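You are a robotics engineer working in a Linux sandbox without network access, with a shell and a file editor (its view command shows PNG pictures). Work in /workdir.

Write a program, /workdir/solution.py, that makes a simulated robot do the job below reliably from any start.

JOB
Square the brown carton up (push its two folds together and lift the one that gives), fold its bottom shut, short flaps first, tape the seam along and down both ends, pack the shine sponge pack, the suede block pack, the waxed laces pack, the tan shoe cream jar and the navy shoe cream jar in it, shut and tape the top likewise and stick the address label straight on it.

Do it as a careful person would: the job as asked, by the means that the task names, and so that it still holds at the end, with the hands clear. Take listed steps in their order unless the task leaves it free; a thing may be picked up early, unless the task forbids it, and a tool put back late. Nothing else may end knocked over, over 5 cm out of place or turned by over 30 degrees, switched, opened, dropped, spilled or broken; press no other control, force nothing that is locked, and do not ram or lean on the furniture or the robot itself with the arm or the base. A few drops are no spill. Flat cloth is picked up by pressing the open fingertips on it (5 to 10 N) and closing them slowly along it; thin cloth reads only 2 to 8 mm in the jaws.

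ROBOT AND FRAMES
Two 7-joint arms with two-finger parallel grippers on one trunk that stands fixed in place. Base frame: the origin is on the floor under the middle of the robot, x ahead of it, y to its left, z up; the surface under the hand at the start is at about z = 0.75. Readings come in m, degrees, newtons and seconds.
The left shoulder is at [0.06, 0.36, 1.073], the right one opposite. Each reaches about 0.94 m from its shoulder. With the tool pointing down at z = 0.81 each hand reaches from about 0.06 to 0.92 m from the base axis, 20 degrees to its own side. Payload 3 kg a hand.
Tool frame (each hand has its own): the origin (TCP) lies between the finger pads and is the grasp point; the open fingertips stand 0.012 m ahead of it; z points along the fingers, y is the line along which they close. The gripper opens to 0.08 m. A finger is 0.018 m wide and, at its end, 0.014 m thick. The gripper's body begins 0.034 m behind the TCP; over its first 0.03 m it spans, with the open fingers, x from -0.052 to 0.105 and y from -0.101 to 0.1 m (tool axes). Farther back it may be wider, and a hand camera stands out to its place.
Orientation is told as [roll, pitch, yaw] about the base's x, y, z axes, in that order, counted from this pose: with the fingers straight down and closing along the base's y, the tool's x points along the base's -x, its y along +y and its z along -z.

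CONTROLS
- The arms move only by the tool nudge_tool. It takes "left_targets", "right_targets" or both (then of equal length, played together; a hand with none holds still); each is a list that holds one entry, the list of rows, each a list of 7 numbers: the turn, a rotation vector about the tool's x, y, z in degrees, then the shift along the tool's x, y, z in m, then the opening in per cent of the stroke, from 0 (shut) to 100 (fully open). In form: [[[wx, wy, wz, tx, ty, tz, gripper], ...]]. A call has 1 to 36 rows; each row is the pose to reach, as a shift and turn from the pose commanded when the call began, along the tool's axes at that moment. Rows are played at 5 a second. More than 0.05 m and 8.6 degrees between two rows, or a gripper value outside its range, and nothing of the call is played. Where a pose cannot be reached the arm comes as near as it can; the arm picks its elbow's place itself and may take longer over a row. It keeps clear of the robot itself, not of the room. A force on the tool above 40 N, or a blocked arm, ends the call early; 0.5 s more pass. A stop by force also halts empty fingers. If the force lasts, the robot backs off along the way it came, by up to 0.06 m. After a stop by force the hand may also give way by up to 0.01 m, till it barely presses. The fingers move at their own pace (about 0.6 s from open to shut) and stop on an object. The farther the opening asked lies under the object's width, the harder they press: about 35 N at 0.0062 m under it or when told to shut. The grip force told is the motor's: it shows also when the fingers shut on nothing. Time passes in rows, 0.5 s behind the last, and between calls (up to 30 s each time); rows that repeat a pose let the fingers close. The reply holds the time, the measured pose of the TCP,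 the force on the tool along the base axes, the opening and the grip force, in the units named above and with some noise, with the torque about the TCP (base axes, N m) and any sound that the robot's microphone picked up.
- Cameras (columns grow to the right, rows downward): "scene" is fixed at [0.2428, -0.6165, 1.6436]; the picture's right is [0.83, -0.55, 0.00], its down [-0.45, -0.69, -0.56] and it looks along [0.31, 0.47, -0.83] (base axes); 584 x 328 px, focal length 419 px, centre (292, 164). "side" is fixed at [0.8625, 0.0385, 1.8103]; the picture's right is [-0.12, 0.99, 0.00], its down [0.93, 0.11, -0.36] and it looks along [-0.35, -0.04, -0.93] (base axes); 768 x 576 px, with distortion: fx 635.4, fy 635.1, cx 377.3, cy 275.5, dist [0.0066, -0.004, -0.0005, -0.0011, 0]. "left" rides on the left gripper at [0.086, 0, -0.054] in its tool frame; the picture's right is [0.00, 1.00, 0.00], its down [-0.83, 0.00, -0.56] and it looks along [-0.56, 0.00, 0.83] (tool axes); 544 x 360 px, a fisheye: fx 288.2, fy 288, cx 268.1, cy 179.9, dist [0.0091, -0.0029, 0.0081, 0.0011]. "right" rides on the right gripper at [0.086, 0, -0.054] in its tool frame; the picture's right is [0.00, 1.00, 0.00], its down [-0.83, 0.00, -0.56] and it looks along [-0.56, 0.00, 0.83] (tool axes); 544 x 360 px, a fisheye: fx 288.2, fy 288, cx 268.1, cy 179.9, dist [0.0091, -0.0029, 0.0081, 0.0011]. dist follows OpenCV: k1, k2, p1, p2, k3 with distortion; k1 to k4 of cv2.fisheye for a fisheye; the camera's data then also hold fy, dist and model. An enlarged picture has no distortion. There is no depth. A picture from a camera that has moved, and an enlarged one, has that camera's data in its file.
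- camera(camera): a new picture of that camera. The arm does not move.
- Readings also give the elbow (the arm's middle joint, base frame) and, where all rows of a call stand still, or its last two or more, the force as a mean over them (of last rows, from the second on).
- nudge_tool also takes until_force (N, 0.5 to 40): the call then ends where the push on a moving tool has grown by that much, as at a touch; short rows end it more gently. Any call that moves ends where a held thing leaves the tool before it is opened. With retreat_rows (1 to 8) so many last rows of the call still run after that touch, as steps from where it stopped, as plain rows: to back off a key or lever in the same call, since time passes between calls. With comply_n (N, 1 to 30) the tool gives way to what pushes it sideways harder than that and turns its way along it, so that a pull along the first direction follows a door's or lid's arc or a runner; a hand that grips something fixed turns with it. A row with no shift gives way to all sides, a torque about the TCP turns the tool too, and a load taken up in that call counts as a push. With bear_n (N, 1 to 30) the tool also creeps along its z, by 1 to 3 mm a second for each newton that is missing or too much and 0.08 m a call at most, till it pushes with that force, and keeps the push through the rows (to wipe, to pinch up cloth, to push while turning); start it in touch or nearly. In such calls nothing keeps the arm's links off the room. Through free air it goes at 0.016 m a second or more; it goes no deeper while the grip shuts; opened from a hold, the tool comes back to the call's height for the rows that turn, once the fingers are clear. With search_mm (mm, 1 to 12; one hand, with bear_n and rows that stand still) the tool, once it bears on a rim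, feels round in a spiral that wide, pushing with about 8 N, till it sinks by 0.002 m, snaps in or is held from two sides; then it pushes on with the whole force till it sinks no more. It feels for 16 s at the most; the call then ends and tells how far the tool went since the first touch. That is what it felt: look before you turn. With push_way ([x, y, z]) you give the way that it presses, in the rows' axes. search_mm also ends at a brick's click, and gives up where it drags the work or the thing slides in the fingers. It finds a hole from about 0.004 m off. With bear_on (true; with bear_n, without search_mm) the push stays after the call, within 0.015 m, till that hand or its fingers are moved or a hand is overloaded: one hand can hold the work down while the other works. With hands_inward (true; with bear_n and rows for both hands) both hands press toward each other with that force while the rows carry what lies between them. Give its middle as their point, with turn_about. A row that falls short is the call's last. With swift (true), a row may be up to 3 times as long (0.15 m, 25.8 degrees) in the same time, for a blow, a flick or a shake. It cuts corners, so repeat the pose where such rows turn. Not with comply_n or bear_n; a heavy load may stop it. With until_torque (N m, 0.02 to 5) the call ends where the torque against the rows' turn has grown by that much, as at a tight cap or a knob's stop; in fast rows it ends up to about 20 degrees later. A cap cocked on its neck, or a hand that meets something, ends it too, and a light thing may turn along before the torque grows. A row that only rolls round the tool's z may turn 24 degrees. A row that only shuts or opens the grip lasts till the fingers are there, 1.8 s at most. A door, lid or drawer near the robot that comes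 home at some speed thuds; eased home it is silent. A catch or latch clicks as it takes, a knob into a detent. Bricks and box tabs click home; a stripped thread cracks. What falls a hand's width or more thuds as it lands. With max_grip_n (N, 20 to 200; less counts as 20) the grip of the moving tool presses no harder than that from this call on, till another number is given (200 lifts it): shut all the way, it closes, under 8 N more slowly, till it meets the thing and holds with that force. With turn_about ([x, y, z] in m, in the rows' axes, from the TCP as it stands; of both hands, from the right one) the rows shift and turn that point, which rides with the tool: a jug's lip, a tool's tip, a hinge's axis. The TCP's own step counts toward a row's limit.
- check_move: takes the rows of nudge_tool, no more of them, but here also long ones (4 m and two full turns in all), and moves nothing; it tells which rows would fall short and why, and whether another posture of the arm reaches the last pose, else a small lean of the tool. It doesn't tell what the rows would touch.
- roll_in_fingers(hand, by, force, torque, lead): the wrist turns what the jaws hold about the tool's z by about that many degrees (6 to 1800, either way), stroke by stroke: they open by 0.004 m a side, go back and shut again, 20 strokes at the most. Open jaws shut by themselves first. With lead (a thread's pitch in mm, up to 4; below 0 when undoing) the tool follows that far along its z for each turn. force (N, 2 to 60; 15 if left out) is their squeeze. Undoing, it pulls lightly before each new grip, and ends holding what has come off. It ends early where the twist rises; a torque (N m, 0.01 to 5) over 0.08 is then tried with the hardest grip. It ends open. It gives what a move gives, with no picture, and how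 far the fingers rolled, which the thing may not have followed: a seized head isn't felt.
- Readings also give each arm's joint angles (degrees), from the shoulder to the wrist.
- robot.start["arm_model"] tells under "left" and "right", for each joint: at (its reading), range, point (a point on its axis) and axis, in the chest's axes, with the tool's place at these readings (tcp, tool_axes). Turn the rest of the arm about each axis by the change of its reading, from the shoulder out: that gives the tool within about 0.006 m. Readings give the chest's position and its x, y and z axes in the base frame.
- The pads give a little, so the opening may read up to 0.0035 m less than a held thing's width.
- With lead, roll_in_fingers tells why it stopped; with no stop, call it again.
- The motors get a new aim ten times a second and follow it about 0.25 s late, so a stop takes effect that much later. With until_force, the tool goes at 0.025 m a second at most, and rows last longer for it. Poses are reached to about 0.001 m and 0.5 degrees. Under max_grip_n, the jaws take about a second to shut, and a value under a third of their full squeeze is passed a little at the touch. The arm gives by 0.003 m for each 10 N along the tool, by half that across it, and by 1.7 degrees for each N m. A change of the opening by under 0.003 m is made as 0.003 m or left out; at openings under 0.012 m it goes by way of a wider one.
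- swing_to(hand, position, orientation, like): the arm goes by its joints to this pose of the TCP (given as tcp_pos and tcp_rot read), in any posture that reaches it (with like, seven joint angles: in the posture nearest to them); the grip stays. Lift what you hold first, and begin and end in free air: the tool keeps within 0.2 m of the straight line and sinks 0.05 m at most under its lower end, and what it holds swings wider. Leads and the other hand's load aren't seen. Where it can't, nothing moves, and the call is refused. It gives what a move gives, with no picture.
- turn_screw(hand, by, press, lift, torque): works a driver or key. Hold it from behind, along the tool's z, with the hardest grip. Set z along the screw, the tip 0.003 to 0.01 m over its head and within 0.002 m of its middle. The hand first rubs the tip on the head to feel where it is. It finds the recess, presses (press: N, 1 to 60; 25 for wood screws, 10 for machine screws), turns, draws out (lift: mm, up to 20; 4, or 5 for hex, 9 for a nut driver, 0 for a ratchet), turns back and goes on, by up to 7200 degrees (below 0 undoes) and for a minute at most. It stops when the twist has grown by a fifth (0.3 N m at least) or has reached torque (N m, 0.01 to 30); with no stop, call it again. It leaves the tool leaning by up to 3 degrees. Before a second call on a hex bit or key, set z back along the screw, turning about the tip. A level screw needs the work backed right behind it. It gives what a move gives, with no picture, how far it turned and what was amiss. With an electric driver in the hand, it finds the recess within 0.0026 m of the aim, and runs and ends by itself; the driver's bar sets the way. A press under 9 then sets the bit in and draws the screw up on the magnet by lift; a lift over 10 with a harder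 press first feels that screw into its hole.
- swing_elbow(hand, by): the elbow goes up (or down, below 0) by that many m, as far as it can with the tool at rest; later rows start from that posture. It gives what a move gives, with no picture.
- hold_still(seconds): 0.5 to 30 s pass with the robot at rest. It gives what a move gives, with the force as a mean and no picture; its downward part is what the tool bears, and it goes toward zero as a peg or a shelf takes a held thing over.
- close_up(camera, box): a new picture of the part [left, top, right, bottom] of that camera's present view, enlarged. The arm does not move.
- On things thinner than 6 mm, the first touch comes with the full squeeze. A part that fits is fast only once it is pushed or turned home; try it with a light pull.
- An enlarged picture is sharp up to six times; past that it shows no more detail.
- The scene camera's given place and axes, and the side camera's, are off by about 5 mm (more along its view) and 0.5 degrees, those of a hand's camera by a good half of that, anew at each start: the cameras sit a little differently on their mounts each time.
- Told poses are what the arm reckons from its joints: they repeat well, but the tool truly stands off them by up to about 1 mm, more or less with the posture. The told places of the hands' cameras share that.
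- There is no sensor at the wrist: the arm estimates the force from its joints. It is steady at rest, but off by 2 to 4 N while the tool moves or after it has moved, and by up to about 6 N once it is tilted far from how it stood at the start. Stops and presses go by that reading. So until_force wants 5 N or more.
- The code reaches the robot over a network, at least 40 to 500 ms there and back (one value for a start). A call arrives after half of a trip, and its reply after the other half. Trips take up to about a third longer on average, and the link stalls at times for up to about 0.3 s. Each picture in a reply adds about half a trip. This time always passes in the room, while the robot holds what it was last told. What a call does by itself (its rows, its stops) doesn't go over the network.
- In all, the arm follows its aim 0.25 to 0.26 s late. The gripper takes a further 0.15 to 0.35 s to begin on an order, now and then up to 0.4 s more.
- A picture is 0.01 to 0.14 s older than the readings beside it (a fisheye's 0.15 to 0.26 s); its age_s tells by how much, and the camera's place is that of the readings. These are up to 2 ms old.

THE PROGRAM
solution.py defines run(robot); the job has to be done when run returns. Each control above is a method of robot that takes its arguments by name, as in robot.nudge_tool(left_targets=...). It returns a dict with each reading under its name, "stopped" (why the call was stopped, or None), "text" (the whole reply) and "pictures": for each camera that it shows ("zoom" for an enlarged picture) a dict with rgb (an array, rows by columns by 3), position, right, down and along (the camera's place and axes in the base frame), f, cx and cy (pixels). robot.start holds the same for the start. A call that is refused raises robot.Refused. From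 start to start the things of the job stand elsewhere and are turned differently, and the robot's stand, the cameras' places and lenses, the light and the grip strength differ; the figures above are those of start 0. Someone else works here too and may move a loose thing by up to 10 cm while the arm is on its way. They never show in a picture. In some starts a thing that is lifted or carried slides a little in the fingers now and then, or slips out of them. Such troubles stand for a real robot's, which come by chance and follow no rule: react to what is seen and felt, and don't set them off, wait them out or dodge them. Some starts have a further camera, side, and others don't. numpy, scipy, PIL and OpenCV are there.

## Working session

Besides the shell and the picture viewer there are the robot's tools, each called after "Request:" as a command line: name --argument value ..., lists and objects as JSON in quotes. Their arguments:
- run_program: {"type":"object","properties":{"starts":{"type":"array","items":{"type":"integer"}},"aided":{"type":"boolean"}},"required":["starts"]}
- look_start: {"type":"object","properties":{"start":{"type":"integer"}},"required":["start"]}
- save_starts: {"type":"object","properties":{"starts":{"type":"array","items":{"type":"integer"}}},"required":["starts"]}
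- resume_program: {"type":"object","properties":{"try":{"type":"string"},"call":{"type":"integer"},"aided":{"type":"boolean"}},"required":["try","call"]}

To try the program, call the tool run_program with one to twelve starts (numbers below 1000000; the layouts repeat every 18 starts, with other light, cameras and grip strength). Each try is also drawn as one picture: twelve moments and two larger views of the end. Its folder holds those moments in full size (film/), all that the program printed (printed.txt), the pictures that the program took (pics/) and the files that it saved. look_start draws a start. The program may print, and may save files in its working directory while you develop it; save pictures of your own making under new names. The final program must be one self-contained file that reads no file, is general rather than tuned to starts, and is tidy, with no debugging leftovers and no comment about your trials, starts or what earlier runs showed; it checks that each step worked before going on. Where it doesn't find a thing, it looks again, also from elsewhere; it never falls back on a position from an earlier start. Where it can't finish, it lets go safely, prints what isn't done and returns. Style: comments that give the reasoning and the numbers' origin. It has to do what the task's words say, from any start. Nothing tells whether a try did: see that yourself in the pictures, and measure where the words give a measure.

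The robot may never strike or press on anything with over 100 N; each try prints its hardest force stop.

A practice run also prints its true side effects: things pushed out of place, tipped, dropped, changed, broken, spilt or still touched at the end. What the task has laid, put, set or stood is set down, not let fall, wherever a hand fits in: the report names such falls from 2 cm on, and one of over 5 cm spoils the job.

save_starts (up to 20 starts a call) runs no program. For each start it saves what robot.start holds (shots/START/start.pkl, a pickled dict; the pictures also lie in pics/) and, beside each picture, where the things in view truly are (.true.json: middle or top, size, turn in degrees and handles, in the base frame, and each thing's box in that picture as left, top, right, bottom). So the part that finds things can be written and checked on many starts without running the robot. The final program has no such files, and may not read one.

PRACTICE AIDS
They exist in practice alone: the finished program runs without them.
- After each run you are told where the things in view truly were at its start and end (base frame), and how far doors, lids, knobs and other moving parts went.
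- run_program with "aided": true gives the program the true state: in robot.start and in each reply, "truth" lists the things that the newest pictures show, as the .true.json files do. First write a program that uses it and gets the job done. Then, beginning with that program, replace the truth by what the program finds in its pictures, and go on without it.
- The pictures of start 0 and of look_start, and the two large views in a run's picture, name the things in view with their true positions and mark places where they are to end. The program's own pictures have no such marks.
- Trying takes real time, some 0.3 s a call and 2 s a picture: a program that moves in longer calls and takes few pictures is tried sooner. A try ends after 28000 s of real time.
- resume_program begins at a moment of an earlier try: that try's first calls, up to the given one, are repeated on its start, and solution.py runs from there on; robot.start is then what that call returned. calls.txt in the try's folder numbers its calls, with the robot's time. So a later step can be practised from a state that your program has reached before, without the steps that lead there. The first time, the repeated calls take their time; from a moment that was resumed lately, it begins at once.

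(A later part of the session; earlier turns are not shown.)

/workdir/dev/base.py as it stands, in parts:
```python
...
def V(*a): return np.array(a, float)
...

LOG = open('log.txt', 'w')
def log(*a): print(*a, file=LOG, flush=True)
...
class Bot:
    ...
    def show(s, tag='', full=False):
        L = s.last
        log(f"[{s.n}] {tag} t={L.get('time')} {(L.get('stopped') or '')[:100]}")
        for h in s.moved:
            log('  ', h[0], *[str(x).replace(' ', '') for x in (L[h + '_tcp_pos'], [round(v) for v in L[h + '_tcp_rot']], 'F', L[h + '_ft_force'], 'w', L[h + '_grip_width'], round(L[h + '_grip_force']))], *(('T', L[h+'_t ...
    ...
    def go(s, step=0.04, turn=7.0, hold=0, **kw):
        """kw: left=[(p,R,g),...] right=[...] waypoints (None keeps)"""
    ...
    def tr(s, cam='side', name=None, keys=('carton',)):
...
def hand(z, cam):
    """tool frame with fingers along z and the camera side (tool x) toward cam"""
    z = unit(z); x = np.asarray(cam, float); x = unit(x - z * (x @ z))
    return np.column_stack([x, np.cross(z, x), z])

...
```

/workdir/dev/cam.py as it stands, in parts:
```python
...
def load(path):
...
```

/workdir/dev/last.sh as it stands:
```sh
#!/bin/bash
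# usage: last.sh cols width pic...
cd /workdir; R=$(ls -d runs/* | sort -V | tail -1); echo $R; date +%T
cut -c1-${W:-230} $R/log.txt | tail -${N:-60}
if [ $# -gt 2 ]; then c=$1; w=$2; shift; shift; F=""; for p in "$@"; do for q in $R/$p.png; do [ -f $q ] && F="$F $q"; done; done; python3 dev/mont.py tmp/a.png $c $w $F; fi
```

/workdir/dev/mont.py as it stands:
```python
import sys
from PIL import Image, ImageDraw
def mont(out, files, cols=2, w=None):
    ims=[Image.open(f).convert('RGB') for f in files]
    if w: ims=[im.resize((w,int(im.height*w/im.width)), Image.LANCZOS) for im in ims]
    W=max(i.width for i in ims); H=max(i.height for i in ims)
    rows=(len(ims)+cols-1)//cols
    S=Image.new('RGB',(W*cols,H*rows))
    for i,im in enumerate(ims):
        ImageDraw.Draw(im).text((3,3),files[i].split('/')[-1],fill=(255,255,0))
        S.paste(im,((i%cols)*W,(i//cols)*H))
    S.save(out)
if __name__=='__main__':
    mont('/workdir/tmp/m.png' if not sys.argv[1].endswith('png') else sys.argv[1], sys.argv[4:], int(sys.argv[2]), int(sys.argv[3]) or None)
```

```bash
cd /workdir; W=170 N=17 dev/last.sh 3 600 a65 a90 a110 s1 s2 s3 'abort*'
```

```text
runs/012_start0
07:15:02
[1] 65 t=40.7 
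   l [0.4245,0.1106,0.7682] [0,-16,-90] F [-0.4,6.7,0.9] w 0.048 0
   r [0.4245,-0.2254,0.9063] [0,0,-90] F [2.3,-2.4,6.7] w 0.048 0
[2] truth: C@[0.425, -0.023, 0.756] yaw-90.0 tilt2; left wall=67.1; right wall=67.1; left bot=0.0; left top=0.0; right bot=-0.0; right top=-0.1; back wall=112.9; back bot
[3] 90 t=44.1 
   l [0.4249,0.1065,0.7705] [0,-21,-90] F [1.5,5.5,4.9] w 0.048 0
   r [0.4245,-0.1825,0.92] [0,0,-90] F [1.1,-4.1,2.6] w 0.048 0
[4] truth: C@[0.425, -0.048, 0.752] yaw-90.0 tilt0; left wall=89.1; right wall=89.1; left bot=0.0; left top=0.0; right bot=-0.0; right top=-0.1; back wall=90.9; back bot=
[5] 110 t=47.5 
   l [0.4251,0.108,0.769] [0,-22,-90] F [0.5,12.2,-1.4] w 0.048 0
   r [0.4239,-0.1576,0.911] [0,0,-90] F [1.0,-12.6,2.8] w 0.048 0
[6] truth: C@[0.425, -0.077, 0.769] yaw-90.0 tilt5; right wall=108.5; left wall=108.5; right bot=-0.0; right top=-0.1; left bot=0.0; left top=0.0; back wall=71.5; back bo
[7] truth: C@[0.425, -0.077, 0.768] yaw-90.0 tilt5; right wall=108.8; left wall=108.8; right bot=-0.0; right top=-0.1; left bot=0.0; left top=0.0; back wall=71.2; back bo
[8] back t=53.1 
   r [0.4249,-0.3245,0.9112] [0,0,-90] F [1.1,0.8,0.7] w 0.048 0
[9] truth: C@[0.426, -0.044, 0.752] yaw-90.0 tilt0; left wall=42.9; left bot=0.0; left top=0.0; right wall=42.9; back wall=137.1; right bot=-0.0; right top=-0.1; front bo
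[10] truth: C@[0.426, -0.044, 0.752] yaw-90.0 tilt0; left wall=42.9; left bot=0.0; left top=0.0; back wall=137.1; right bot=-0.0; right top=-0.1; front bot=-0.0; front to
```

View /workdir/tmp/a.png

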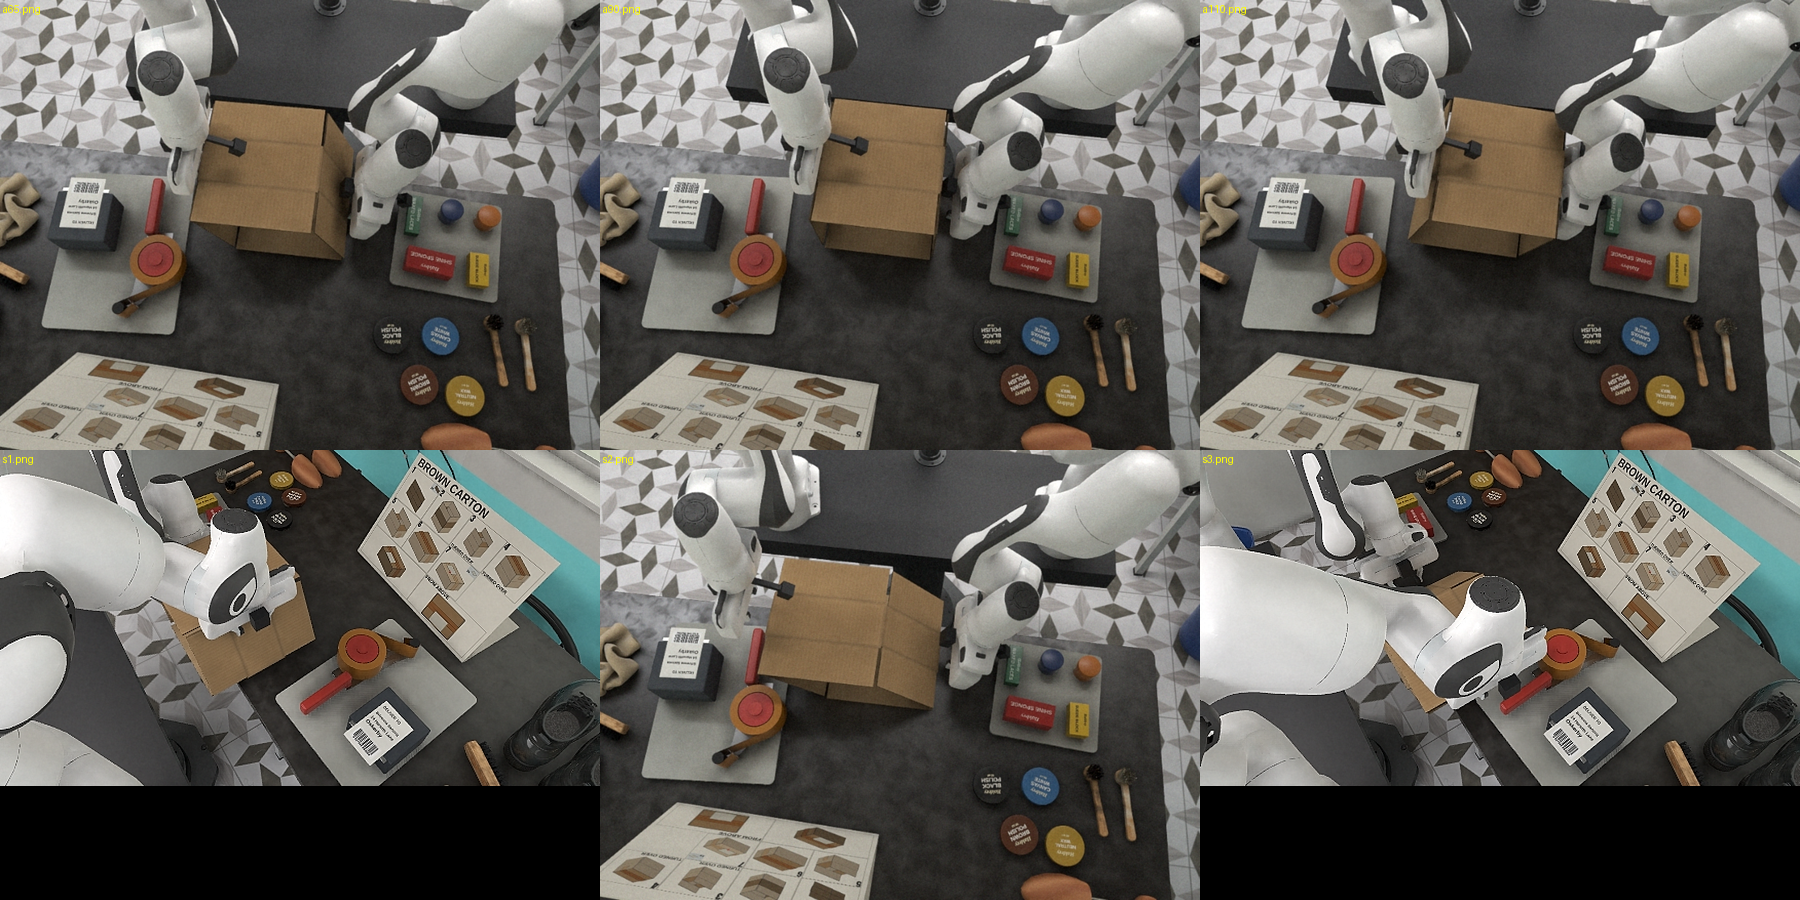

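```bash
cd /workdir; cat > dev/e9.py <<'E'
def main(robot, b):
    e = V(0,1,0); f = V(1,0,0)
    p = b.p['right'].copy()
    for i in range(3):
        b.last = robot.hold_still(seconds=20 if i else 1); b.show('hold')
    b.go(right=[(p - e * 0.04,)], step=0.01, hold=3); b.show('b1')
    b.tr('side', keys=('left wall',))
    b.go(right=[(p - e * 0.08,)], step=0.01, hold=3); b.show('b2')
    b.tr('side', keys=('left wall',))
    b.go(right=[(p - e * 0.17,)], step=0.01); b.show('back')
    b.tr('side', 's2', keys=('left wall',))
    robot.hold_still(seconds=20)
    b.tr('side', keys=('left wall',))
E
cat dev/base.py dev/e9.py > solution.py
```

```text
(no output)
```

Request:
resume_program --try "runs/012_start0" --call 29 --aided true

```text
start 0: the program ran to its end; ended at 121 s after 11 calls; force stops 0; side effects: none; picture: runs/013_start0/film.png
truly, at the start (base frame, m): brown carton middle [0.531, 0.048, 0.752], turned -90.0 degrees; shine sponge pack middle [0.551, 0.28, 0.777], turned -97.0 degrees; brown carton inside top [0.487, 0.048, 0.838], turned -90.0 degrees; suede block pack middle [0.553, 0.385, 0.772], turned -1.0 degrees; waxed laces pack middle [0.443, 0.245, 0.77], turned -4.0 degrees; tan shoe cream jar middle [0.434, 0.404, 0.779], turned -94.0 degrees; navy shoe cream jar middle [0.428, 0.324, 0.779], turned -94.0 degrees; address label middle [0.522, -0.466, 0.834], turned -86.0 degrees; order board middle [0.496, 0.324, 0.754], turned -94.0 degrees; brown carton back wall middle [0.532, -0.122, 0.762], turned to 178.0 degrees (shut 90.0, open 0.0); brown carton back top flap middle [0.626, -0.121, 0.762], turned to 0.0 degrees (shut 90.0, open 0.0); brown carton back bottom flap middle [0.438, -0.122, 0.762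], turned to 0.0 degrees (shut 90.0, open 0.0); red tape gun middle [0.585, -0.304, 0.788], turned 4.0 degrees; brown carton front top flap middle [0.625, 0.049, 0.752], turned to 0.0 degrees (shut 90.0, open 0.0); brown carton left bottom flap middle [0.441, 0.083, 0.759], turned to 0.0 degrees (shut 90.0, open 0.0); brown carton left wall middle [0.531, 0.083, 0.759], turned to 2.0 degrees (shut 90.0, open 0.0)
truly, at the end (base frame, m): brown carton middle [0.425, -0.072, 0.752], turned -90.0 degrees; shine sponge pack middle [0.551, 0.28, 0.777], turned -97.0 degrees; suede block pack middle [0.553, 0.385, 0.772], turned -1.0 degrees; waxed laces pack middle [0.443, 0.245, 0.77], turned -4.0 degrees; tan shoe cream jar middle [0.434, 0.404, 0.779], turned -94.0 degrees; navy shoe cream jar middle [0.428, 0.324, 0.779], turned -94.0 degrees; address label middle [0.522, -0.466, 0.834], turned -86.0 degrees; brown carton left wall middle [0.425, 0.001, 0.825], turned to 55.2 degrees (shut 90.0, open 0.0); brown carton left bottom flap middle [0.335, 0.001, 0.825], turned to 0.0 degrees (shut 90.0, open 0.0); brown carton left top flap middle [0.515, 0.001, 0.825], turned to 0.0 degrees (shut 90.0, open 0.0); brown carton right top flap middle [0.515, -0.242, 0.822], turned to -0.1 degrees (shut 90.0, open 0.0); brown carton right bottom flap middle [0.335, -0.242, 0.822], turned to -0.0 degrees (shut 90.0, open 0.0); brown carton back wall middle [0.425, -0.169, 0.895], turned to 124.8 degrees (shut 90.0, open 0.0); brown carton back top flap middle [0.519, -0.169, 0.895], turned to 0.4 degrees (shut 90.0, open 0.0); brown carton back bottom flap middle [0.331, -0.169, 0.895], turned to 0.0 degrees (shut 90.0, open 0.0); brown carton front bottom flap middle [0.331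, -0.072, 0.752], turned to 0.0 degrees (shut 90.0, open 0.0)
truly, parts that move: brown carton back wall turns from 90 (shut) to 0 (open) degrees: 178 at the start, 68.3 to 178 on the way, 124.8 at the end; brown carton back top flap turns from 90 (shut) to 0 (open) degrees: 0 at the start, 0 to 0.4 on the way, 0.4 at the end; brown carton back bottom flap turns from 90 (shut) to 0 (open) degrees: 0 at the start, 0 to 0 on the way, 0 at the end; brown carton front top flap turns from 90 (shut) to 0 (open) degrees: 0 at the start, 0 to 0 on the way, 0 at the end; brown carton left bottom flap turns from 90 (shut) to 0 (open) degrees: 0 at the start, 0 to 0 on the way, 0 at the end; brown carton left wall turns from 90 (shut) to 0 (open) degrees: 2 at the start, 2 to 111.7 on the way, 55.2 at the end; brown carton left top flap turns from 90 (shut) to 0 (open) degrees: 0 at the start, 0 to 0 on the way, 0 at the end; brown carton right bottom flap turns from 90 (shut) to 0 (open) degrees: -0 at the start, -0 to -0 on the way, -0 at the end
```

```bash
cd /workdir; W=170 N=27 dev/last.sh
```

```text
runs/013_start0
07:17:29
[0] hold t=49.4 
   l [0.4252,0.1078,0.769] [0,-22,-90] F [0.6,10.7,-0.9] w 0.048 0
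   r [0.4239,-0.157,0.9112] [0,0,-90] F [0.9,-10.9,2.4] w 0.048 0
[0] hold t=70.2 
   l [0.4246,0.1061,0.7692] [0,-20,-90] F [-0.1,2.8,-0.5] w 0.048 0
   r [0.4242,-0.1548,0.9117] [0,0,-90] F [0.8,-3.7,2.2] w 0.048 0
[0] hold t=91.1 
   l [0.4245,0.1061,0.7691] [0,-20,-90] F [0.2,2.8,-0.3] w 0.048 0
   r [0.4242,-0.1547,0.9117] [0,0,-90] F [0.8,-3.5,2.2] w 0.048 0
[1] b1 t=93.3 
   r [0.4247,-0.1946,0.9111] [0,0,-90] F [1.7,0.3,1.7] w 0.048 0
[2] truth: left wall=94.0
[3] b2 t=96.1 
   r [0.425,-0.2341,0.9111] [0,0,-90] F [0.7,-1.9,1.2] w 0.048 0
[4] truth: left wall=79.8
[5] back t=99.2 
   r [0.425,-0.3247,0.9104] [0,0,-90] F [0.5,2.5,1.3] w 0.048 0
[6] truth: left wall=55.2
[7] truth: left wall=55.2
```

```bash
cd /workdir; cat > dev/kin.py <<'E'
import numpy as np, pickle, math
from scipy.spatial.transform import Rotation as Rot
ST = pickle.load(open('/workdir/shots/0/start.pkl','rb'))
CH = np.array([0,0,1.073])
def skew(a): return np.array([[0,-a[2],a[1]],[a[2],0,-a[0]],[-a[1],a[0],0]])
class Arm:
    def __init__(s, h, model=None):
        m = (model or ST['arm_model'])[h]; s.h = h
        s.q0 = np.radians(m['at']); s.lim = np.radians(m['range'])
        s.pt = np.array(m['point']) + CH; s.ax = np.array(m['axis']); s.ax /= np.linalg.norm(s.ax, axis=1)[:, None]
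        s.tcp = np.array(m['tcp']) + CH; s.R0 = Rot.from_matrix(np.array(m['tool_axes']).T).as_matrix()
        s.K = [skew(a) for a in s.ax]; s.K2 = [k @ k for k in s.K]
    def fk(s, q):
        R = np.eye(3); t = np.zeros(3); P = np.zeros((7, 3)); A = np.zeros((7, 3))
        for i in range(7):
            P[i] = R @ s.pt[i] + t; A[i] = R @ s.ax[i]
            d = q[i] - s.q0[i]; Ri = np.eye(3) + math.sin(d) * s.K[i] + (1 - math.cos(d)) * s.K2[i]
            t = t + R @ (s.pt[i] - Ri @ s.pt[i]); R = R @ Ri
        return R @ s.tcp + t, R @ s.R0, P, A
    def ik(s, p, R, q, it=60, margin=0.03):
        q = np.array(q, float); lo, hi = s.lim[:, 0] + margin, s.lim[:, 1] - margin
        for _ in range(it):
            pp, RR, P, A = s.fk(q)
            M = R @ RR.T
            er = np.r_[p - pp, 0.3 * Rot.from_matrix(M).as_rotvec()]
            if np.linalg.norm(er) < 2e-4: break
            J = np.vstack([np.cross(A, pp - P).T, 0.3 * A.T])
            for _ in range(3):
                dq = J.T @ np.linalg.solve(J @ J.T + 2e-4 * np.eye(6), er)
                bad = ((q <= lo + 1e-9) & (dq < 0)) | ((q >= hi - 1e-9) & (dq > 0))
                if not bad.any(): break
                J[:, bad] = 0
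            q = np.clip(q + dq * min(1, 0.3 / (np.abs(dq).max() + 1e-12)), lo, hi)
        return q, np.linalg.norm(er)
    def track(s, poses, q):
        out = []
        for p, R in poses:
            q, e = s.ik(p, R, q); out.append((q.copy(), e))
        return out
ARMS = {h: Arm(h) for h in ('left', 'right')}
def interp(a, b, n):
    rv = Rot.from_matrix(a[1].T @ b[1]).as_rotvec()
    return [(a[0] + (b[0] - a[0]) * k / n, a[1] @ Rot.from_rotvec(rv * k / n).as_matrix()) for k in range(1, n + 1)]
def follow(h, ways, q=None, verbose=True):
    arm = ARMS[h]; q = arm.q0 if q is None else q
    cur = arm.fk(q)[:2]; res = []
    for w in ways:
        n = max(1, int(np.linalg.norm(w[0] - cur[0]) / 0.04), int(Rot.from_matrix(cur[1].T @ w[1]).magnitude() / 0.15))
        T = arm.track(interp(cur, w, n), q); q = T[-1][0]; cur = w
        P = arm.fk(q)[2]
        res.append((q, max(t[1] for t in T)))
        if verbose: print(h[0], np.round(w[0], 3), 'q', np.round(np.degrees(q)).astype(int), 'err %.3f/%.3f' % (T[-1][1], res[-1][1]), 'wrist', np.round(P[4], 2), 'elbow', np.round(P[3], 2))
    return res
E
cat > tmp/t1.py <<'E'
import sys; sys.path.insert(0,'/workdir/dev')
from kin import *
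exec(open('/workdir/dev/base.py').read().replace("open('log.txt', 'w')","None"))
X,Y=V(1,0,0),V(0,1,0)
for edge in (0.35,0.45,0.56):
  for beta in (25,):
    print('edge',edge,'beta',beta)
    for h,sg in (('left',1),('right',-1)):
        x0=max(edge+0.08,0.50) # near flap edge
        th=55
        up=V(0,-math.cos(math.radians(th)),math.sin(math.radians(th)))
        c=V(x0+0.01,-0.02+sg*0.12,0.754)
        zz=lambda up,f: f*math.cos(math.radians(beta))-up*math.sin(math.radians(beta))
        ways=[(c+up*0.11-X*0.05,hand(zz(up,X),up)),(c+up*0.11,hand(zz(up,X),up)),(c+Z*0.11,hand(zz(Z,X),Z))]
        ways+=[(V(edge+0.15+0.025,c[1],1.01),hand(zz(X,-Z),X))]
        follow(h,ways)
E
python3 tmp/t1.py
```

```text
edge 0.35 beta 25
l [0.46  0.037 0.844] q [-61 -82 121 110 162 -25  84] err 0.000/0.000 wrist [ 0.28 -0.09  0.87] elbow [-0.03  0.05  1.08]
l [0.51  0.037 0.844] q [-69 -83 120 105 161 -23  83] err 0.000/0.000 wrist [ 0.33 -0.09  0.87] elbow [0.01 0.04 1.07]
l [0.51  0.1   0.864] q [-56 -84 113 130 162   8 116] err 0.000/0.000 wrist [0.31 0.02 0.92] elbow [-0.05  0.05  1.07]
l [0.525 0.1   1.01 ] q [-126  -13  162  122  162  -31   51] err 0.258/0.258 wrist [0.44 0.07 1.15] elbow [0.17 0.25 1.36]
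r [ 0.46  -0.203  0.844] q [ 116   52  -66  159 -162   49   87] err 0.000/0.000 wrist [ 0.27 -0.18  0.97] elbow [ 0.01 -0.09  1.24]
r [ 0.51  -0.203  0.844] q [ 112   63  -65  151 -162   46   95] err 0.018/0.018 wrist [ 0.31 -0.17  0.95] elbow [ 0.02 -0.06  1.18]
r [ 0.51  -0.14   0.864] q [  99   31  -62  143 -140   32    9] err 0.000/0.005 wrist [ 0.36 -0.13  1.03] elbow [ 0.1  -0.16  1.32]
r [ 0.525 -0.14   1.01 ] q [  13   17    8  121 -162  -31    9] err 0.220/0.220 wrist [ 0.52 -0.19  1.12] elbow [ 0.23 -0.31  1.35]
edge 0.45 beta 25
l [0.49  0.037 0.844] q [-66 -83 120 107 162 -24  82] err 0.000/0.000 wrist [ 0.31 -0.09  0.87] elbow [-0.01  0.04  1.07]
l [0.54  0.037 0.844] q [-73 -84 119 101 161 -22  81] err 0.000/0.000 wrist [ 0.36 -0.09  0.88] elbow [0.04 0.03 1.06]
l [0.54  0.1   0.864] q [-62 -85 112 127 162   9 114] err 0.000/0.000 wrist [0.34 0.02 0.92] elbow [-0.02  0.04  1.07]
l [0.625 0.1   1.01 ] q [-131  -22  162  110  162  -31   46] err 0.286/0.286 wrist [0.51 0.07 1.15] elbow [0.21 0.23 1.33]
r [ 0.49  -0.203  0.844] q [ 112   56  -64  155 -162   49   88] err 0.010/0.010 wrist [ 0.3  -0.18  0.96] elbow [ 0.02 -0.07  1.22]
r [ 0.54  -0.203  0.844] q [ 110   69  -66  147 -162   45   98] err 0.035/0.035 wrist [ 0.34 -0.16  0.95] elbow [ 0.02 -0.05  1.16]
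r [ 0.54  -0.14   0.864] q [  82   25  -49  140 -141   36    1] err 0.000/0.012 wrist [ 0.39 -0.14  1.03] elbow [ 0.15 -0.19  1.34]
r [ 0.625 -0.14   1.01 ] q [  15   24    2  108 -162  -31    6] err 0.250/0.250 wrist [ 0.58 -0.2   1.13] elbow [ 0.26 -0.3   1.33]
edge 0.56 beta 25
l [0.6   0.037 0.844] q [ 97  86 -63  91 162 -22  76] err 0.000/0.000 wrist [ 0.42 -0.09  0.88] elbow [0.09 0.04 1.06]
l [0.65  0.037 0.844] q [ 88  87 -62  81 161 -24  74] err 0.000/0.000 wrist [ 0.47 -0.1   0.89] elbow [0.14 0.05 1.05]
l [0.65  0.1   0.864] q [ 98  84 -69 109 162  10 105] err 0.000/0.000 wrist [0.45 0.01 0.93] elbow [0.09 0.03 1.08]
l [0.735 0.1   1.01 ] q [  6  34  23  90 162 -31  43] err 0.293/0.293 wrist [0.61 0.11 1.16] elbow [0.3  0.3  1.29]
r [ 0.6   -0.203  0.844] q [ 100   65  -66  137 -162   45   90] err 0.051/0.051 wrist [ 0.4  -0.15  0.96] elbow [ 0.08 -0.05  1.18]
r [ 0.65  -0.203  0.844] q [  96   71  -68  128 -162   42   93] err 0.075/0.075 wrist [ 0.44 -0.13  0.96] elbow [ 0.11 -0.04  1.15]
r [ 0.65  -0.14   0.864] q [  -5   30   28  125 -145   46  -30] err 0.000/0.026 wrist [ 0.49 -0.18  1.02] elbow [ 0.28 -0.34  1.31]
r [ 0.735 -0.14   1.01 ] q [  10   58   17   36   -6  110 -159] err 0.012/0.012 wrist [ 0.73 -0.17  1.23] elbow [ 0.36 -0.28  1.17]
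```

```bash
cd /workdir; ls; ls dev runs; cat dev/base.py; cat dev/e8.py; cat dev/e9.py; cat dev/last.sh
```

```text
dev
pics
runs
shots
solution.py
start0
tmp
dev:
base.py
cam.py
e1.py
e2.py
e3.py
e4.py
e5.py
e6.py
e7.py
e8.py
e9.py
kin.py
last.sh
mont.py

runs:
002_start0
003_start0
004_start0
005_start1
006_start0
007_start0
008_start0
009_start0
010_start0
011_start0
012_start0
013_start0
import math, time
import numpy as np
import cv2
from scipy.spatial.transform import Rotation as Rot
from PIL import Image

DOWN = np.diag([-1.0, 1.0, -1.0])
def V(*a): return np.array(a, float)
def unit(v):
    v = np.asarray(v, float); return v / np.linalg.norm(v)
def rot(axis, deg): return Rot.from_rotvec(unit(axis) * math.radians(deg)).as_matrix()
def rpy_to_R(rpy): return Rot.from_euler('xyz', rpy, degrees=True).as_matrix() @ DOWN
def R_to_rpy(R): return Rot.from_matrix(R @ DOWN.T).as_euler('xyz', degrees=True)
def frame(z, y):
    z = unit(z); y = np.asarray(y, float); y = unit(y - z * (y @ z))
    return np.column_stack([np.cross(y, z), y, z])
def look_R(along, right):
    """tool rotation so that camera looks along `along` with picture right `right`"""
    a = unit(along); r = np.asarray(right, float); r = unit(r - a * (r @ a)); d = np.cross(a, r)
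    C = np.column_stack([r, d, a])
    Ct = np.column_stack([V(0, 1, 0), unit(V(-0.826, 0, -0.5635)), unit(V(-0.5635, 0, 0.826))])
    return C @ Ct.T
CAM_T = V(0.086, 0, -0.054)

LOG = open('log.txt', 'w')
def log(*a): print(*a, file=LOG, flush=True)
class Stop(Exception): pass
class Bot:
    def __init__(s, robot):
        s.r = robot; s.last = robot.start; s.n = 0; s.moved = ('left', 'right')
        s.p = {}; s.R = {}; s.g = {}
        for h in ('left', 'right'):
            s.sync(h); s.g[h] = min(100, s.last[h + '_grip_width'] / 0.0008)
    def sync(s, h):
        s.p[h] = V(*s.last[h + '_tcp_pos']); s.R[h] = rpy_to_R(s.last[h + '_tcp_rot'])
    def pos(s, h): return V(*s.last[h + '_tcp_pos'])
    def force(s, h): return V(*s.last[h + '_ft_force'])
    def show(s, tag='', full=False):
        L = s.last
        log(f"[{s.n}] {tag} t={L.get('time')} {(L.get('stopped') or '')[:100]}")
        for h in s.moved:
            log('  ', h[0], *[str(x).replace(' ', '') for x in (L[h + '_tcp_pos'], [round(v) for v in L[h + '_tcp_rot']], 'F', L[h + '_ft_force'], 'w', L[h + '_grip_width'], round(L[h + '_grip_force']))], *(('T', L[h+'_torque'], 'q', [round(v) for v in L[h + '_joint angles']]) if full else ()))
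    def rows(s, h, path):
        out = []
        for p, R, g in path:
            out.append([float(x) for x in np.r_[np.degrees(Rot.from_matrix(s.R[h].T @ R).as_rotvec()), s.R[h].T @ (p - s.p[h]), g]])
        return out
    def play(s, paths, **kw):
        args = {h + '_targets': [s.rows(h, P)] for h, P in paths.items()}
        s.last = s.r.nudge_tool(**args, **kw); s.n += 1; s.moved = tuple(paths)
        if s.last['stopped'] and not ('until_force' in kw or 'until_torque' in kw):
            s.show('STOP'); raise Stop(s.last['stopped'])
        for h, P in paths.items():
            s.g[h] = P[-1][2]
            if s.last['stopped'] or 'bear_n' in kw or 'comply_n' in kw: s.sync(h)
            else:
                s.p[h], s.R[h] = P[-1][0].copy(), P[-1][1].copy()
        return s.last
    def go(s, step=0.04, turn=7.0, hold=0, **kw):
        """kw: left=[(p,R,g),...] right=[...] waypoints (None keeps)"""
        ways = {h: kw.pop(h) for h in ('left', 'right') if h in kw}
        ways = {h: (w if isinstance(w, list) else [w]) for h, w in ways.items()}
        cur = {h: (s.p[h], s.R[h], s.g[h]) for h in ways}
        paths = {h: [] for h in ways}
        for i in range(max(len(w) for w in ways.values())):
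            nxt = {}; n = 1
            for h, w in ways.items():
                q = w[min(i, len(w) - 1)]; q = tuple(q) + (None,) * (3 - len(q))
                nxt[h] = tuple(c if v is None else v for c, v in zip(cur[h], q))
                n = max(n, math.ceil(np.linalg.norm(nxt[h][0] - cur[h][0]) / step - 1e-6),
                        math.ceil(np.degrees(Rot.from_matrix(cur[h][1].T @ nxt[h][1]).magnitude()) / turn - 1e-6))
            for h in ways:
                rv = Rot.from_matrix(cur[h][1].T @ nxt[h][1]).as_rotvec()
                for k in range(1, n + 1):
                    paths[h].append((cur[h][0] + (nxt[h][0] - cur[h][0]) * k / n, cur[h][1] @ Rot.from_rotvec(rv * k / n).as_matrix(), nxt[h][2]))
            cur = nxt
        for h in ways: paths[h] += [paths[h][-1]] * hold
        N = len(next(iter(paths.values())))
        for a in range(0, N, 36):
            r = s.play({h: P[a:a + 36] for h, P in paths.items()}, **kw)
            if r['stopped']: break
        return s.last
    def swing(s, h, p, R, like=None):
        kw = {} if like is None else {'like': [float(x) for x in like]}
        s.last = s.r.swing_to(hand=h, position=[float(x) for x in p], orientation=[float(x) for x in R_to_rpy(R)], **kw); s.n += 1
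        s.p[h], s.R[h] = np.array(p, float), R.copy()
        if s.last['stopped']: s.sync(h)
        return s.last
    def pic(s, cam, name=None):
        r = s.r.camera(camera=cam); s.n += 1
        P = r['pictures'][cam]
        if name: Image.fromarray(P['rgb']).save(name + '.png')
        s.truth = r.get('truth')
        return P
    def zoom(s, cam, box, name=None):
        r = s.r.close_up(camera=cam, box=[int(x) for x in box]); s.n += 1
        P = r['pictures']['zoom']
        if name: Image.fromarray(P['rgb']).save(name + '.png')
        return P
    def look(s, h, target, along, dist, right=(0, 1, 0), **kw):
        R = look_R(along, right); p = V(*target) - unit(along) * dist - R @ CAM_T
        return s.go(**{h: (p, R)}, **kw)
    def tr(s, cam='side', name=None, keys=('carton',)):
        s.pic(cam, name)
        T = {t['name']: t for t in (s.truth or [])}
        out = []
        for n, t in T.items():
            if any(k in n for k in keys) and 'inside' not in n:
                n = n.replace('brown carton ', '').replace('brown carton', 'C').replace(' flap','').replace('bottom','bot')
                if 'now' in t: out.append(f"{n}={t['now']:.1f}")
                else: out.append(f"{n}@{t.get('centre', t.get('top'))} yaw{t.get('yaw')} tilt{t.get('tilt')}")
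        log(f'[{s.n}] truth:', '; '.join(out))
        return T
Z = V(0, 0, 1)
def truth0(robot): return {t['name']: t for t in robot.start['truth']}
def hand(z, cam):
    """tool frame with fingers along z and the camera side (tool x) toward cam"""
    z = unit(z); x = np.asarray(cam, float); x = unit(x - z * (x @ z))
    return np.column_stack([x, np.cross(z, x), z])

def run(robot):
    b = Bot(robot)
    try: main(robot, b)
    except (Stop, robot.Refused) as e:
        log('ABORT', e); print('ABORT', e); b.tr('side', 'abort_side'); b.tr('scene', 'abort_scene')
def main(robot, b):
    e = V(0,1,0); f = V(1,0,0)
    tipL0 = b.p['left'] + b.R['left'] @ V(-0.009, 0, 0.012)
    def state(th):
        k = min(1, (th - 46) / 24)
        tau = 20 * k
        tipL = tipL0 - e * 0.09 * min(1, (th - 46) / 20) + Z * (0.007 * k + 0.002)
        RL = rot(f, -tau) @ hand(-Z, e)
        t = math.radians(th)
        blk = RL @ V(-0.043, 0, -0.052)
        n = e * math.sin(t) + Z * math.cos(t)
        corner = V(tipL[0], tipL[1], 0.754)
        pen = (corner + n * 0.004 - (tipL + blk)) @ n
        corner = corner - e * max((corner + n * 0.004 - tipL) @ n, pen) / math.sin(t)
        piv = corner - e * 0.24
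        top = piv - e * (0.17 * math.cos(t)) + Z * 0.17 * math.sin(t) - n * 0.004
        tipR = top - Z * (0.002 + 0.012 * k)
        if th > 90: tipR = tipR - e * 0.014 * math.tan(t - math.pi / 2)
        RR = hand(-Z, e)
        return (tipL - RL @ V(-0.009, 0, 0.012), RL), (tipR - RR @ V(0.009, 0, 0.012), RR)
    for lo, hi in ((46, 65), (65, 90), (90, 110)):
        S = [state(t) for t in np.linspace(lo, hi, 10)[1:]]
        b.go(left=[s[0] for s in S], right=[s[1] for s in S]); b.show(f'{hi}')
        b.tr('side', f'a{hi}')
    b.tr('scene', 's1')
    b.go(right=[(b.p['right'] - e * 0.17,)], step=0.01); b.show('back')
    b.tr('side', 's2')
    b.tr('scene', 's3')
def main(robot, b):
    e = V(0,1,0); f = V(1,0,0)
    p = b.p['right'].copy()
    for i in range(3):
        b.last = robot.hold_still(seconds=20 if i else 1); b.show('hold')
    b.go(right=[(p - e * 0.04,)], step=0.01, hold=3); b.show('b1')
    b.tr('side', keys=('left wall',))
    b.go(right=[(p - e * 0.08,)], step=0.01, hold=3); b.show('b2')
    b.tr('side', keys=('left wall',))
    b.go(right=[(p - e * 0.17,)], step=0.01); b.show('back')
    b.tr('side', 's2', keys=('left wall',))
    robot.hold_still(seconds=20)
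    b.tr('side', keys=('left wall',))
#!/bin/bash
# usage: last.sh cols width pic...
cd /workdir; R=$(ls -d runs/* | sort -V | tail -1); echo $R; date +%T
cut -c1-${W:-230} $R/log.txt | tail -${N:-60}
if [ $# -gt 2 ]; then c=$1; w=$2; shift; shift; F=""; for p in "$@"; do for q in $R/$p.png; do [ -f $q ] && F="$F $q"; done; done; python3 dev/mont.py tmp/a.png $c $w $F; fi
```

View /workdir/start0/pics/000_side.png

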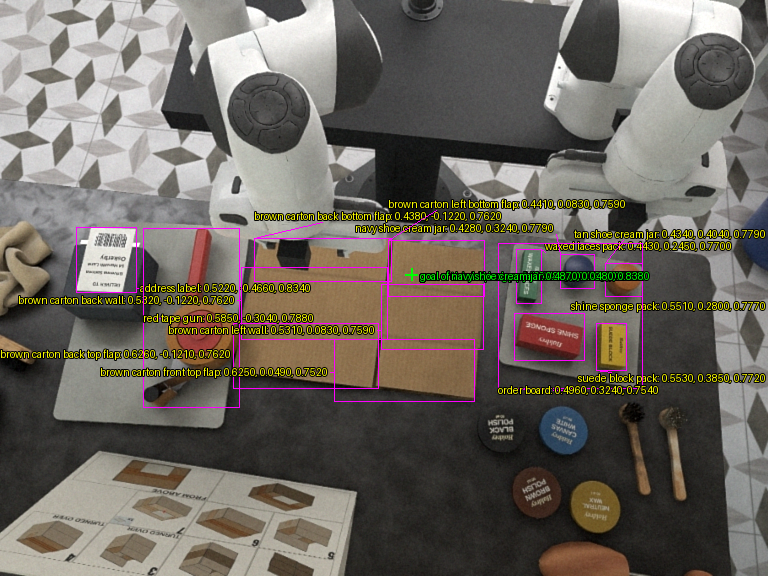

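```bash
cd /workdir; python3 - <<'E'
import json
T=json.load(open('shots/0/pics/000_side.true.json'))
T=T if isinstance(T,list) else T.get('things',T)
for t in T:
    t=dict(t); t.pop('box',None); print(json.dumps(t))
E
cat runs/012_start0/log.txt | cut -c1-330; cat runs/013_start0/log.txt | cut -c1-200; ls runs/013_start0; cat runs/013_start0/printed.txt | head -50
```

```text
{"name": "brown carton", "centre": [0.531, 0.048, 0.752], "size": [0.24, 0.101, 0.004], "yaw": -90.0, "tilt": 0, "foot_top_z": [0.75, 0.753]}
{"name": "shine sponge pack", "centre": [0.551, 0.28, 0.777], "size": [0.1, 0.048, 0.036], "yaw": -97.0, "tilt": 0, "foot_top_z": [0.759, 0.795]}
{"name": "brown carton inside", "top": [0.487, 0.048, 0.838], "size": [0.228, 0.158], "yaw": -90.0}
{"name": "suede block pack", "centre": [0.553, 0.385, 0.772], "size": [0.07, 0.04, 0.026], "yaw": -1.0, "tilt": 0, "foot_top_z": [0.759, 0.785]}
{"name": "waxed laces pack", "centre": [0.443, 0.245, 0.77], "size": [0.09, 0.03, 0.022], "yaw": -4.0, "tilt": 0, "foot_top_z": [0.759, 0.781]}
{"name": "tan shoe cream jar", "centre": [0.434, 0.404, 0.779], "size": [0.049, 0.049, 0.04], "yaw": -94.0, "tilt": 0, "foot_top_z": [0.759, 0.799]}
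{"name": "navy shoe cream jar", "centre": [0.428, 0.324, 0.779], "size": [0.049, 0.049, 0.04], "yaw": -94.0, "tilt": 0, "foot_top_z": [0.759, 0.799]}
{"name": "address label", "centre": [0.522, -0.466, 0.834], "size": [0.076, 0.114, 0.0], "yaw": -86.0, "tilt": 0, "foot_top_z": [0.833, 0.835]}
{"name": "order board", "centre": [0.496, 0.324, 0.754], "size": [0.23, 0.225, 0.009], "yaw": -94.0, "tilt": 0, "foot_top_z": [0.75, 0.759]}
{"name": "brown carton back wall", "centre": [0.532, -0.122, 0.762], "moves": "turns", "axis": [-1.0, 0.0, 0.0], "pivot": [0.532, -0.242, 0.76], "now": 178.0, "shut_open": [90.0, 0.0]}
{"name": "brown carton back top flap", "centre": [0.626, -0.121, 0.762], "handles": [[0.66, -0.121, 0.762]], "moves": "turns", "axis": [0.0, 1.0, 0.0], "pivot": [0.582, -0.121, 0.762], "now": 0.0, "shut_open": [90.0, 0.0]}
{"name": "brown carton back bottom flap", "centre": [0.438, -0.122, 0.762], "handles": [[0.403, -0.161, 0.762]], "moves": "turns", "axis": [0.0, -1.0, 0.0], "pivot": [0.481, -0.122, 0.762], "now": 0.0, "shut_open": [90.0, 0.0]}
{"name": "red tape gun", "centre": [0.585, -0.304, 0.788], "size": [0.307, 0.125, 0.058], "yaw": 4.0, "tilt": 0, "foot_top_z": [0.759, 0.817], "handles": [[0.493, -0.328, 0.788]]}
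{"name": "brown carton front top flap", "centre": [0.625, 0.049, 0.752], "handles": [[0.66, 0.049, 0.752]], "moves": "turns", "axis": [0.0, -1.0, 0.0], "pivot": [0.582, 0.048, 0.752], "now": 0.0, "shut_open": [90.0, 0.0]}
{"name": "brown carton left bottom flap", "centre": [0.441, 0.083, 0.759], "handles": [[0.407, 0.056, 0.76]], "moves": "turns", "axis": [0.0, -1.0, 0.03], "pivot": [0.485, 0.083, 0.759], "now": 0.0, "shut_open": [90.0, 0.0]}
{"name": "brown carton left wall", "centre": [0.531, 0.083, 0.759], "moves": "turns", "axis": [-1.0, 0.0, 0.0], "pivot": [0.532, -0.002, 0.76], "now": 2.0, "shut_open": [90.0, 0.0]}
[1] 65 t=40.7 
   l [0.4245,0.1106,0.7682] [0,-16,-90] F [-0.4,6.7,0.9] w 0.048 0
   r [0.4245,-0.2254,0.9063] [0,0,-90] F [2.3,-2.4,6.7] w 0.048 0
[2] truth: C@[0.425, -0.023, 0.756] yaw-90.0 tilt2; left wall=67.1; right wall=67.1; left bot=0.0; left top=0.0; right bot=-0.0; right top=-0.1; back wall=112.9; back bot=0.0; back top=0.4
[3] 90 t=44.1 
   l [0.4249,0.1065,0.7705] [0,-21,-90] F [1.5,5.5,4.9] w 0.048 0
   r [0.4245,-0.1825,0.92] [0,0,-90] F [1.1,-4.1,2.6] w 0.048 0
[4] truth: C@[0.425, -0.048, 0.752] yaw-90.0 tilt0; left wall=89.1; right wall=89.1; left bot=0.0; left top=0.0; right bot=-0.0; right top=-0.1; back wall=90.9; back bot=0.0; back top=0.4
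[5] 110 t=47.5 
   l [0.4251,0.108,0.769] [0,-22,-90] F [0.5,12.2,-1.4] w 0.048 0
   r [0.4239,-0.1576,0.911] [0,0,-90] F [1.0,-12.6,2.8] w 0.048 0
[6] truth: C@[0.425, -0.077, 0.769] yaw-90.0 tilt5; right wall=108.5; left wall=108.5; right bot=-0.0; right top=-0.1; left bot=0.0; left top=0.0; back wall=71.5; back bot=0.0; back top=0.4
[7] truth: C@[0.425, -0.077, 0.768] yaw-90.0 tilt5; right wall=108.8; left wall=108.8; right bot=-0.0; right top=-0.1; left bot=0.0; left top=0.0; back wall=71.2; back bot=0.0; back top=0.4
[8] back t=53.1 
   r [0.4249,-0.3245,0.9112] [0,0,-90] F [1.1,0.8,0.7] w 0.048 0
[9] truth: C@[0.426, -0.044, 0.752] yaw-90.0 tilt0; left wall=42.9; left bot=0.0; left top=0.0; right wall=42.9; back wall=137.1; right bot=-0.0; right top=-0.1; front bot=-0.0
[10] truth: C@[0.426, -0.044, 0.752] yaw-90.0 tilt0; left wall=42.9; left bot=0.0; left top=0.0; back wall=137.1; right bot=-0.0; right top=-0.1; front bot=-0.0; front top=0.0
[0] hold t=49.4 
   l [0.4252,0.1078,0.769] [0,-22,-90] F [0.6,10.7,-0.9] w 0.048 0
   r [0.4239,-0.157,0.9112] [0,0,-90] F [0.9,-10.9,2.4] w 0.048 0
[0] hold t=70.2 
   l [0.4246,0.1061,0.7692] [0,-20,-90] F [-0.1,2.8,-0.5] w 0.048 0
   r [0.4242,-0.1548,0.9117] [0,0,-90] F [0.8,-3.7,2.2] w 0.048 0
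[0] hold t=91.1 
   l [0.4245,0.1061,0.7691] [0,-20,-90] F [0.2,2.8,-0.3] w 0.048 0
   r [0.4242,-0.1547,0.9117] [0,0,-90] F [0.8,-3.5,2.2] w 0.048 0
[1] b1 t=93.3 
   r [0.4247,-0.1946,0.9111] [0,0,-90] F [1.7,0.3,1.7] w 0.048 0
[2] truth: left wall=94.0
[3] b2 t=96.1 
   r [0.425,-0.2341,0.9111] [0,0,-90] F [0.7,-1.9,1.2] w 0.048 0
[4] truth: left wall=79.8
[5] back t=99.2 
   r [0.425,-0.3247,0.9104] [0,0,-90] F [0.5,2.5,1.3] w 0.048 0
[6] truth: left wall=55.2
[7] truth: left wall=55.2
calls.txt
film
film.png
log.txt
pics
printed.txt
s2.png
solution.py
```

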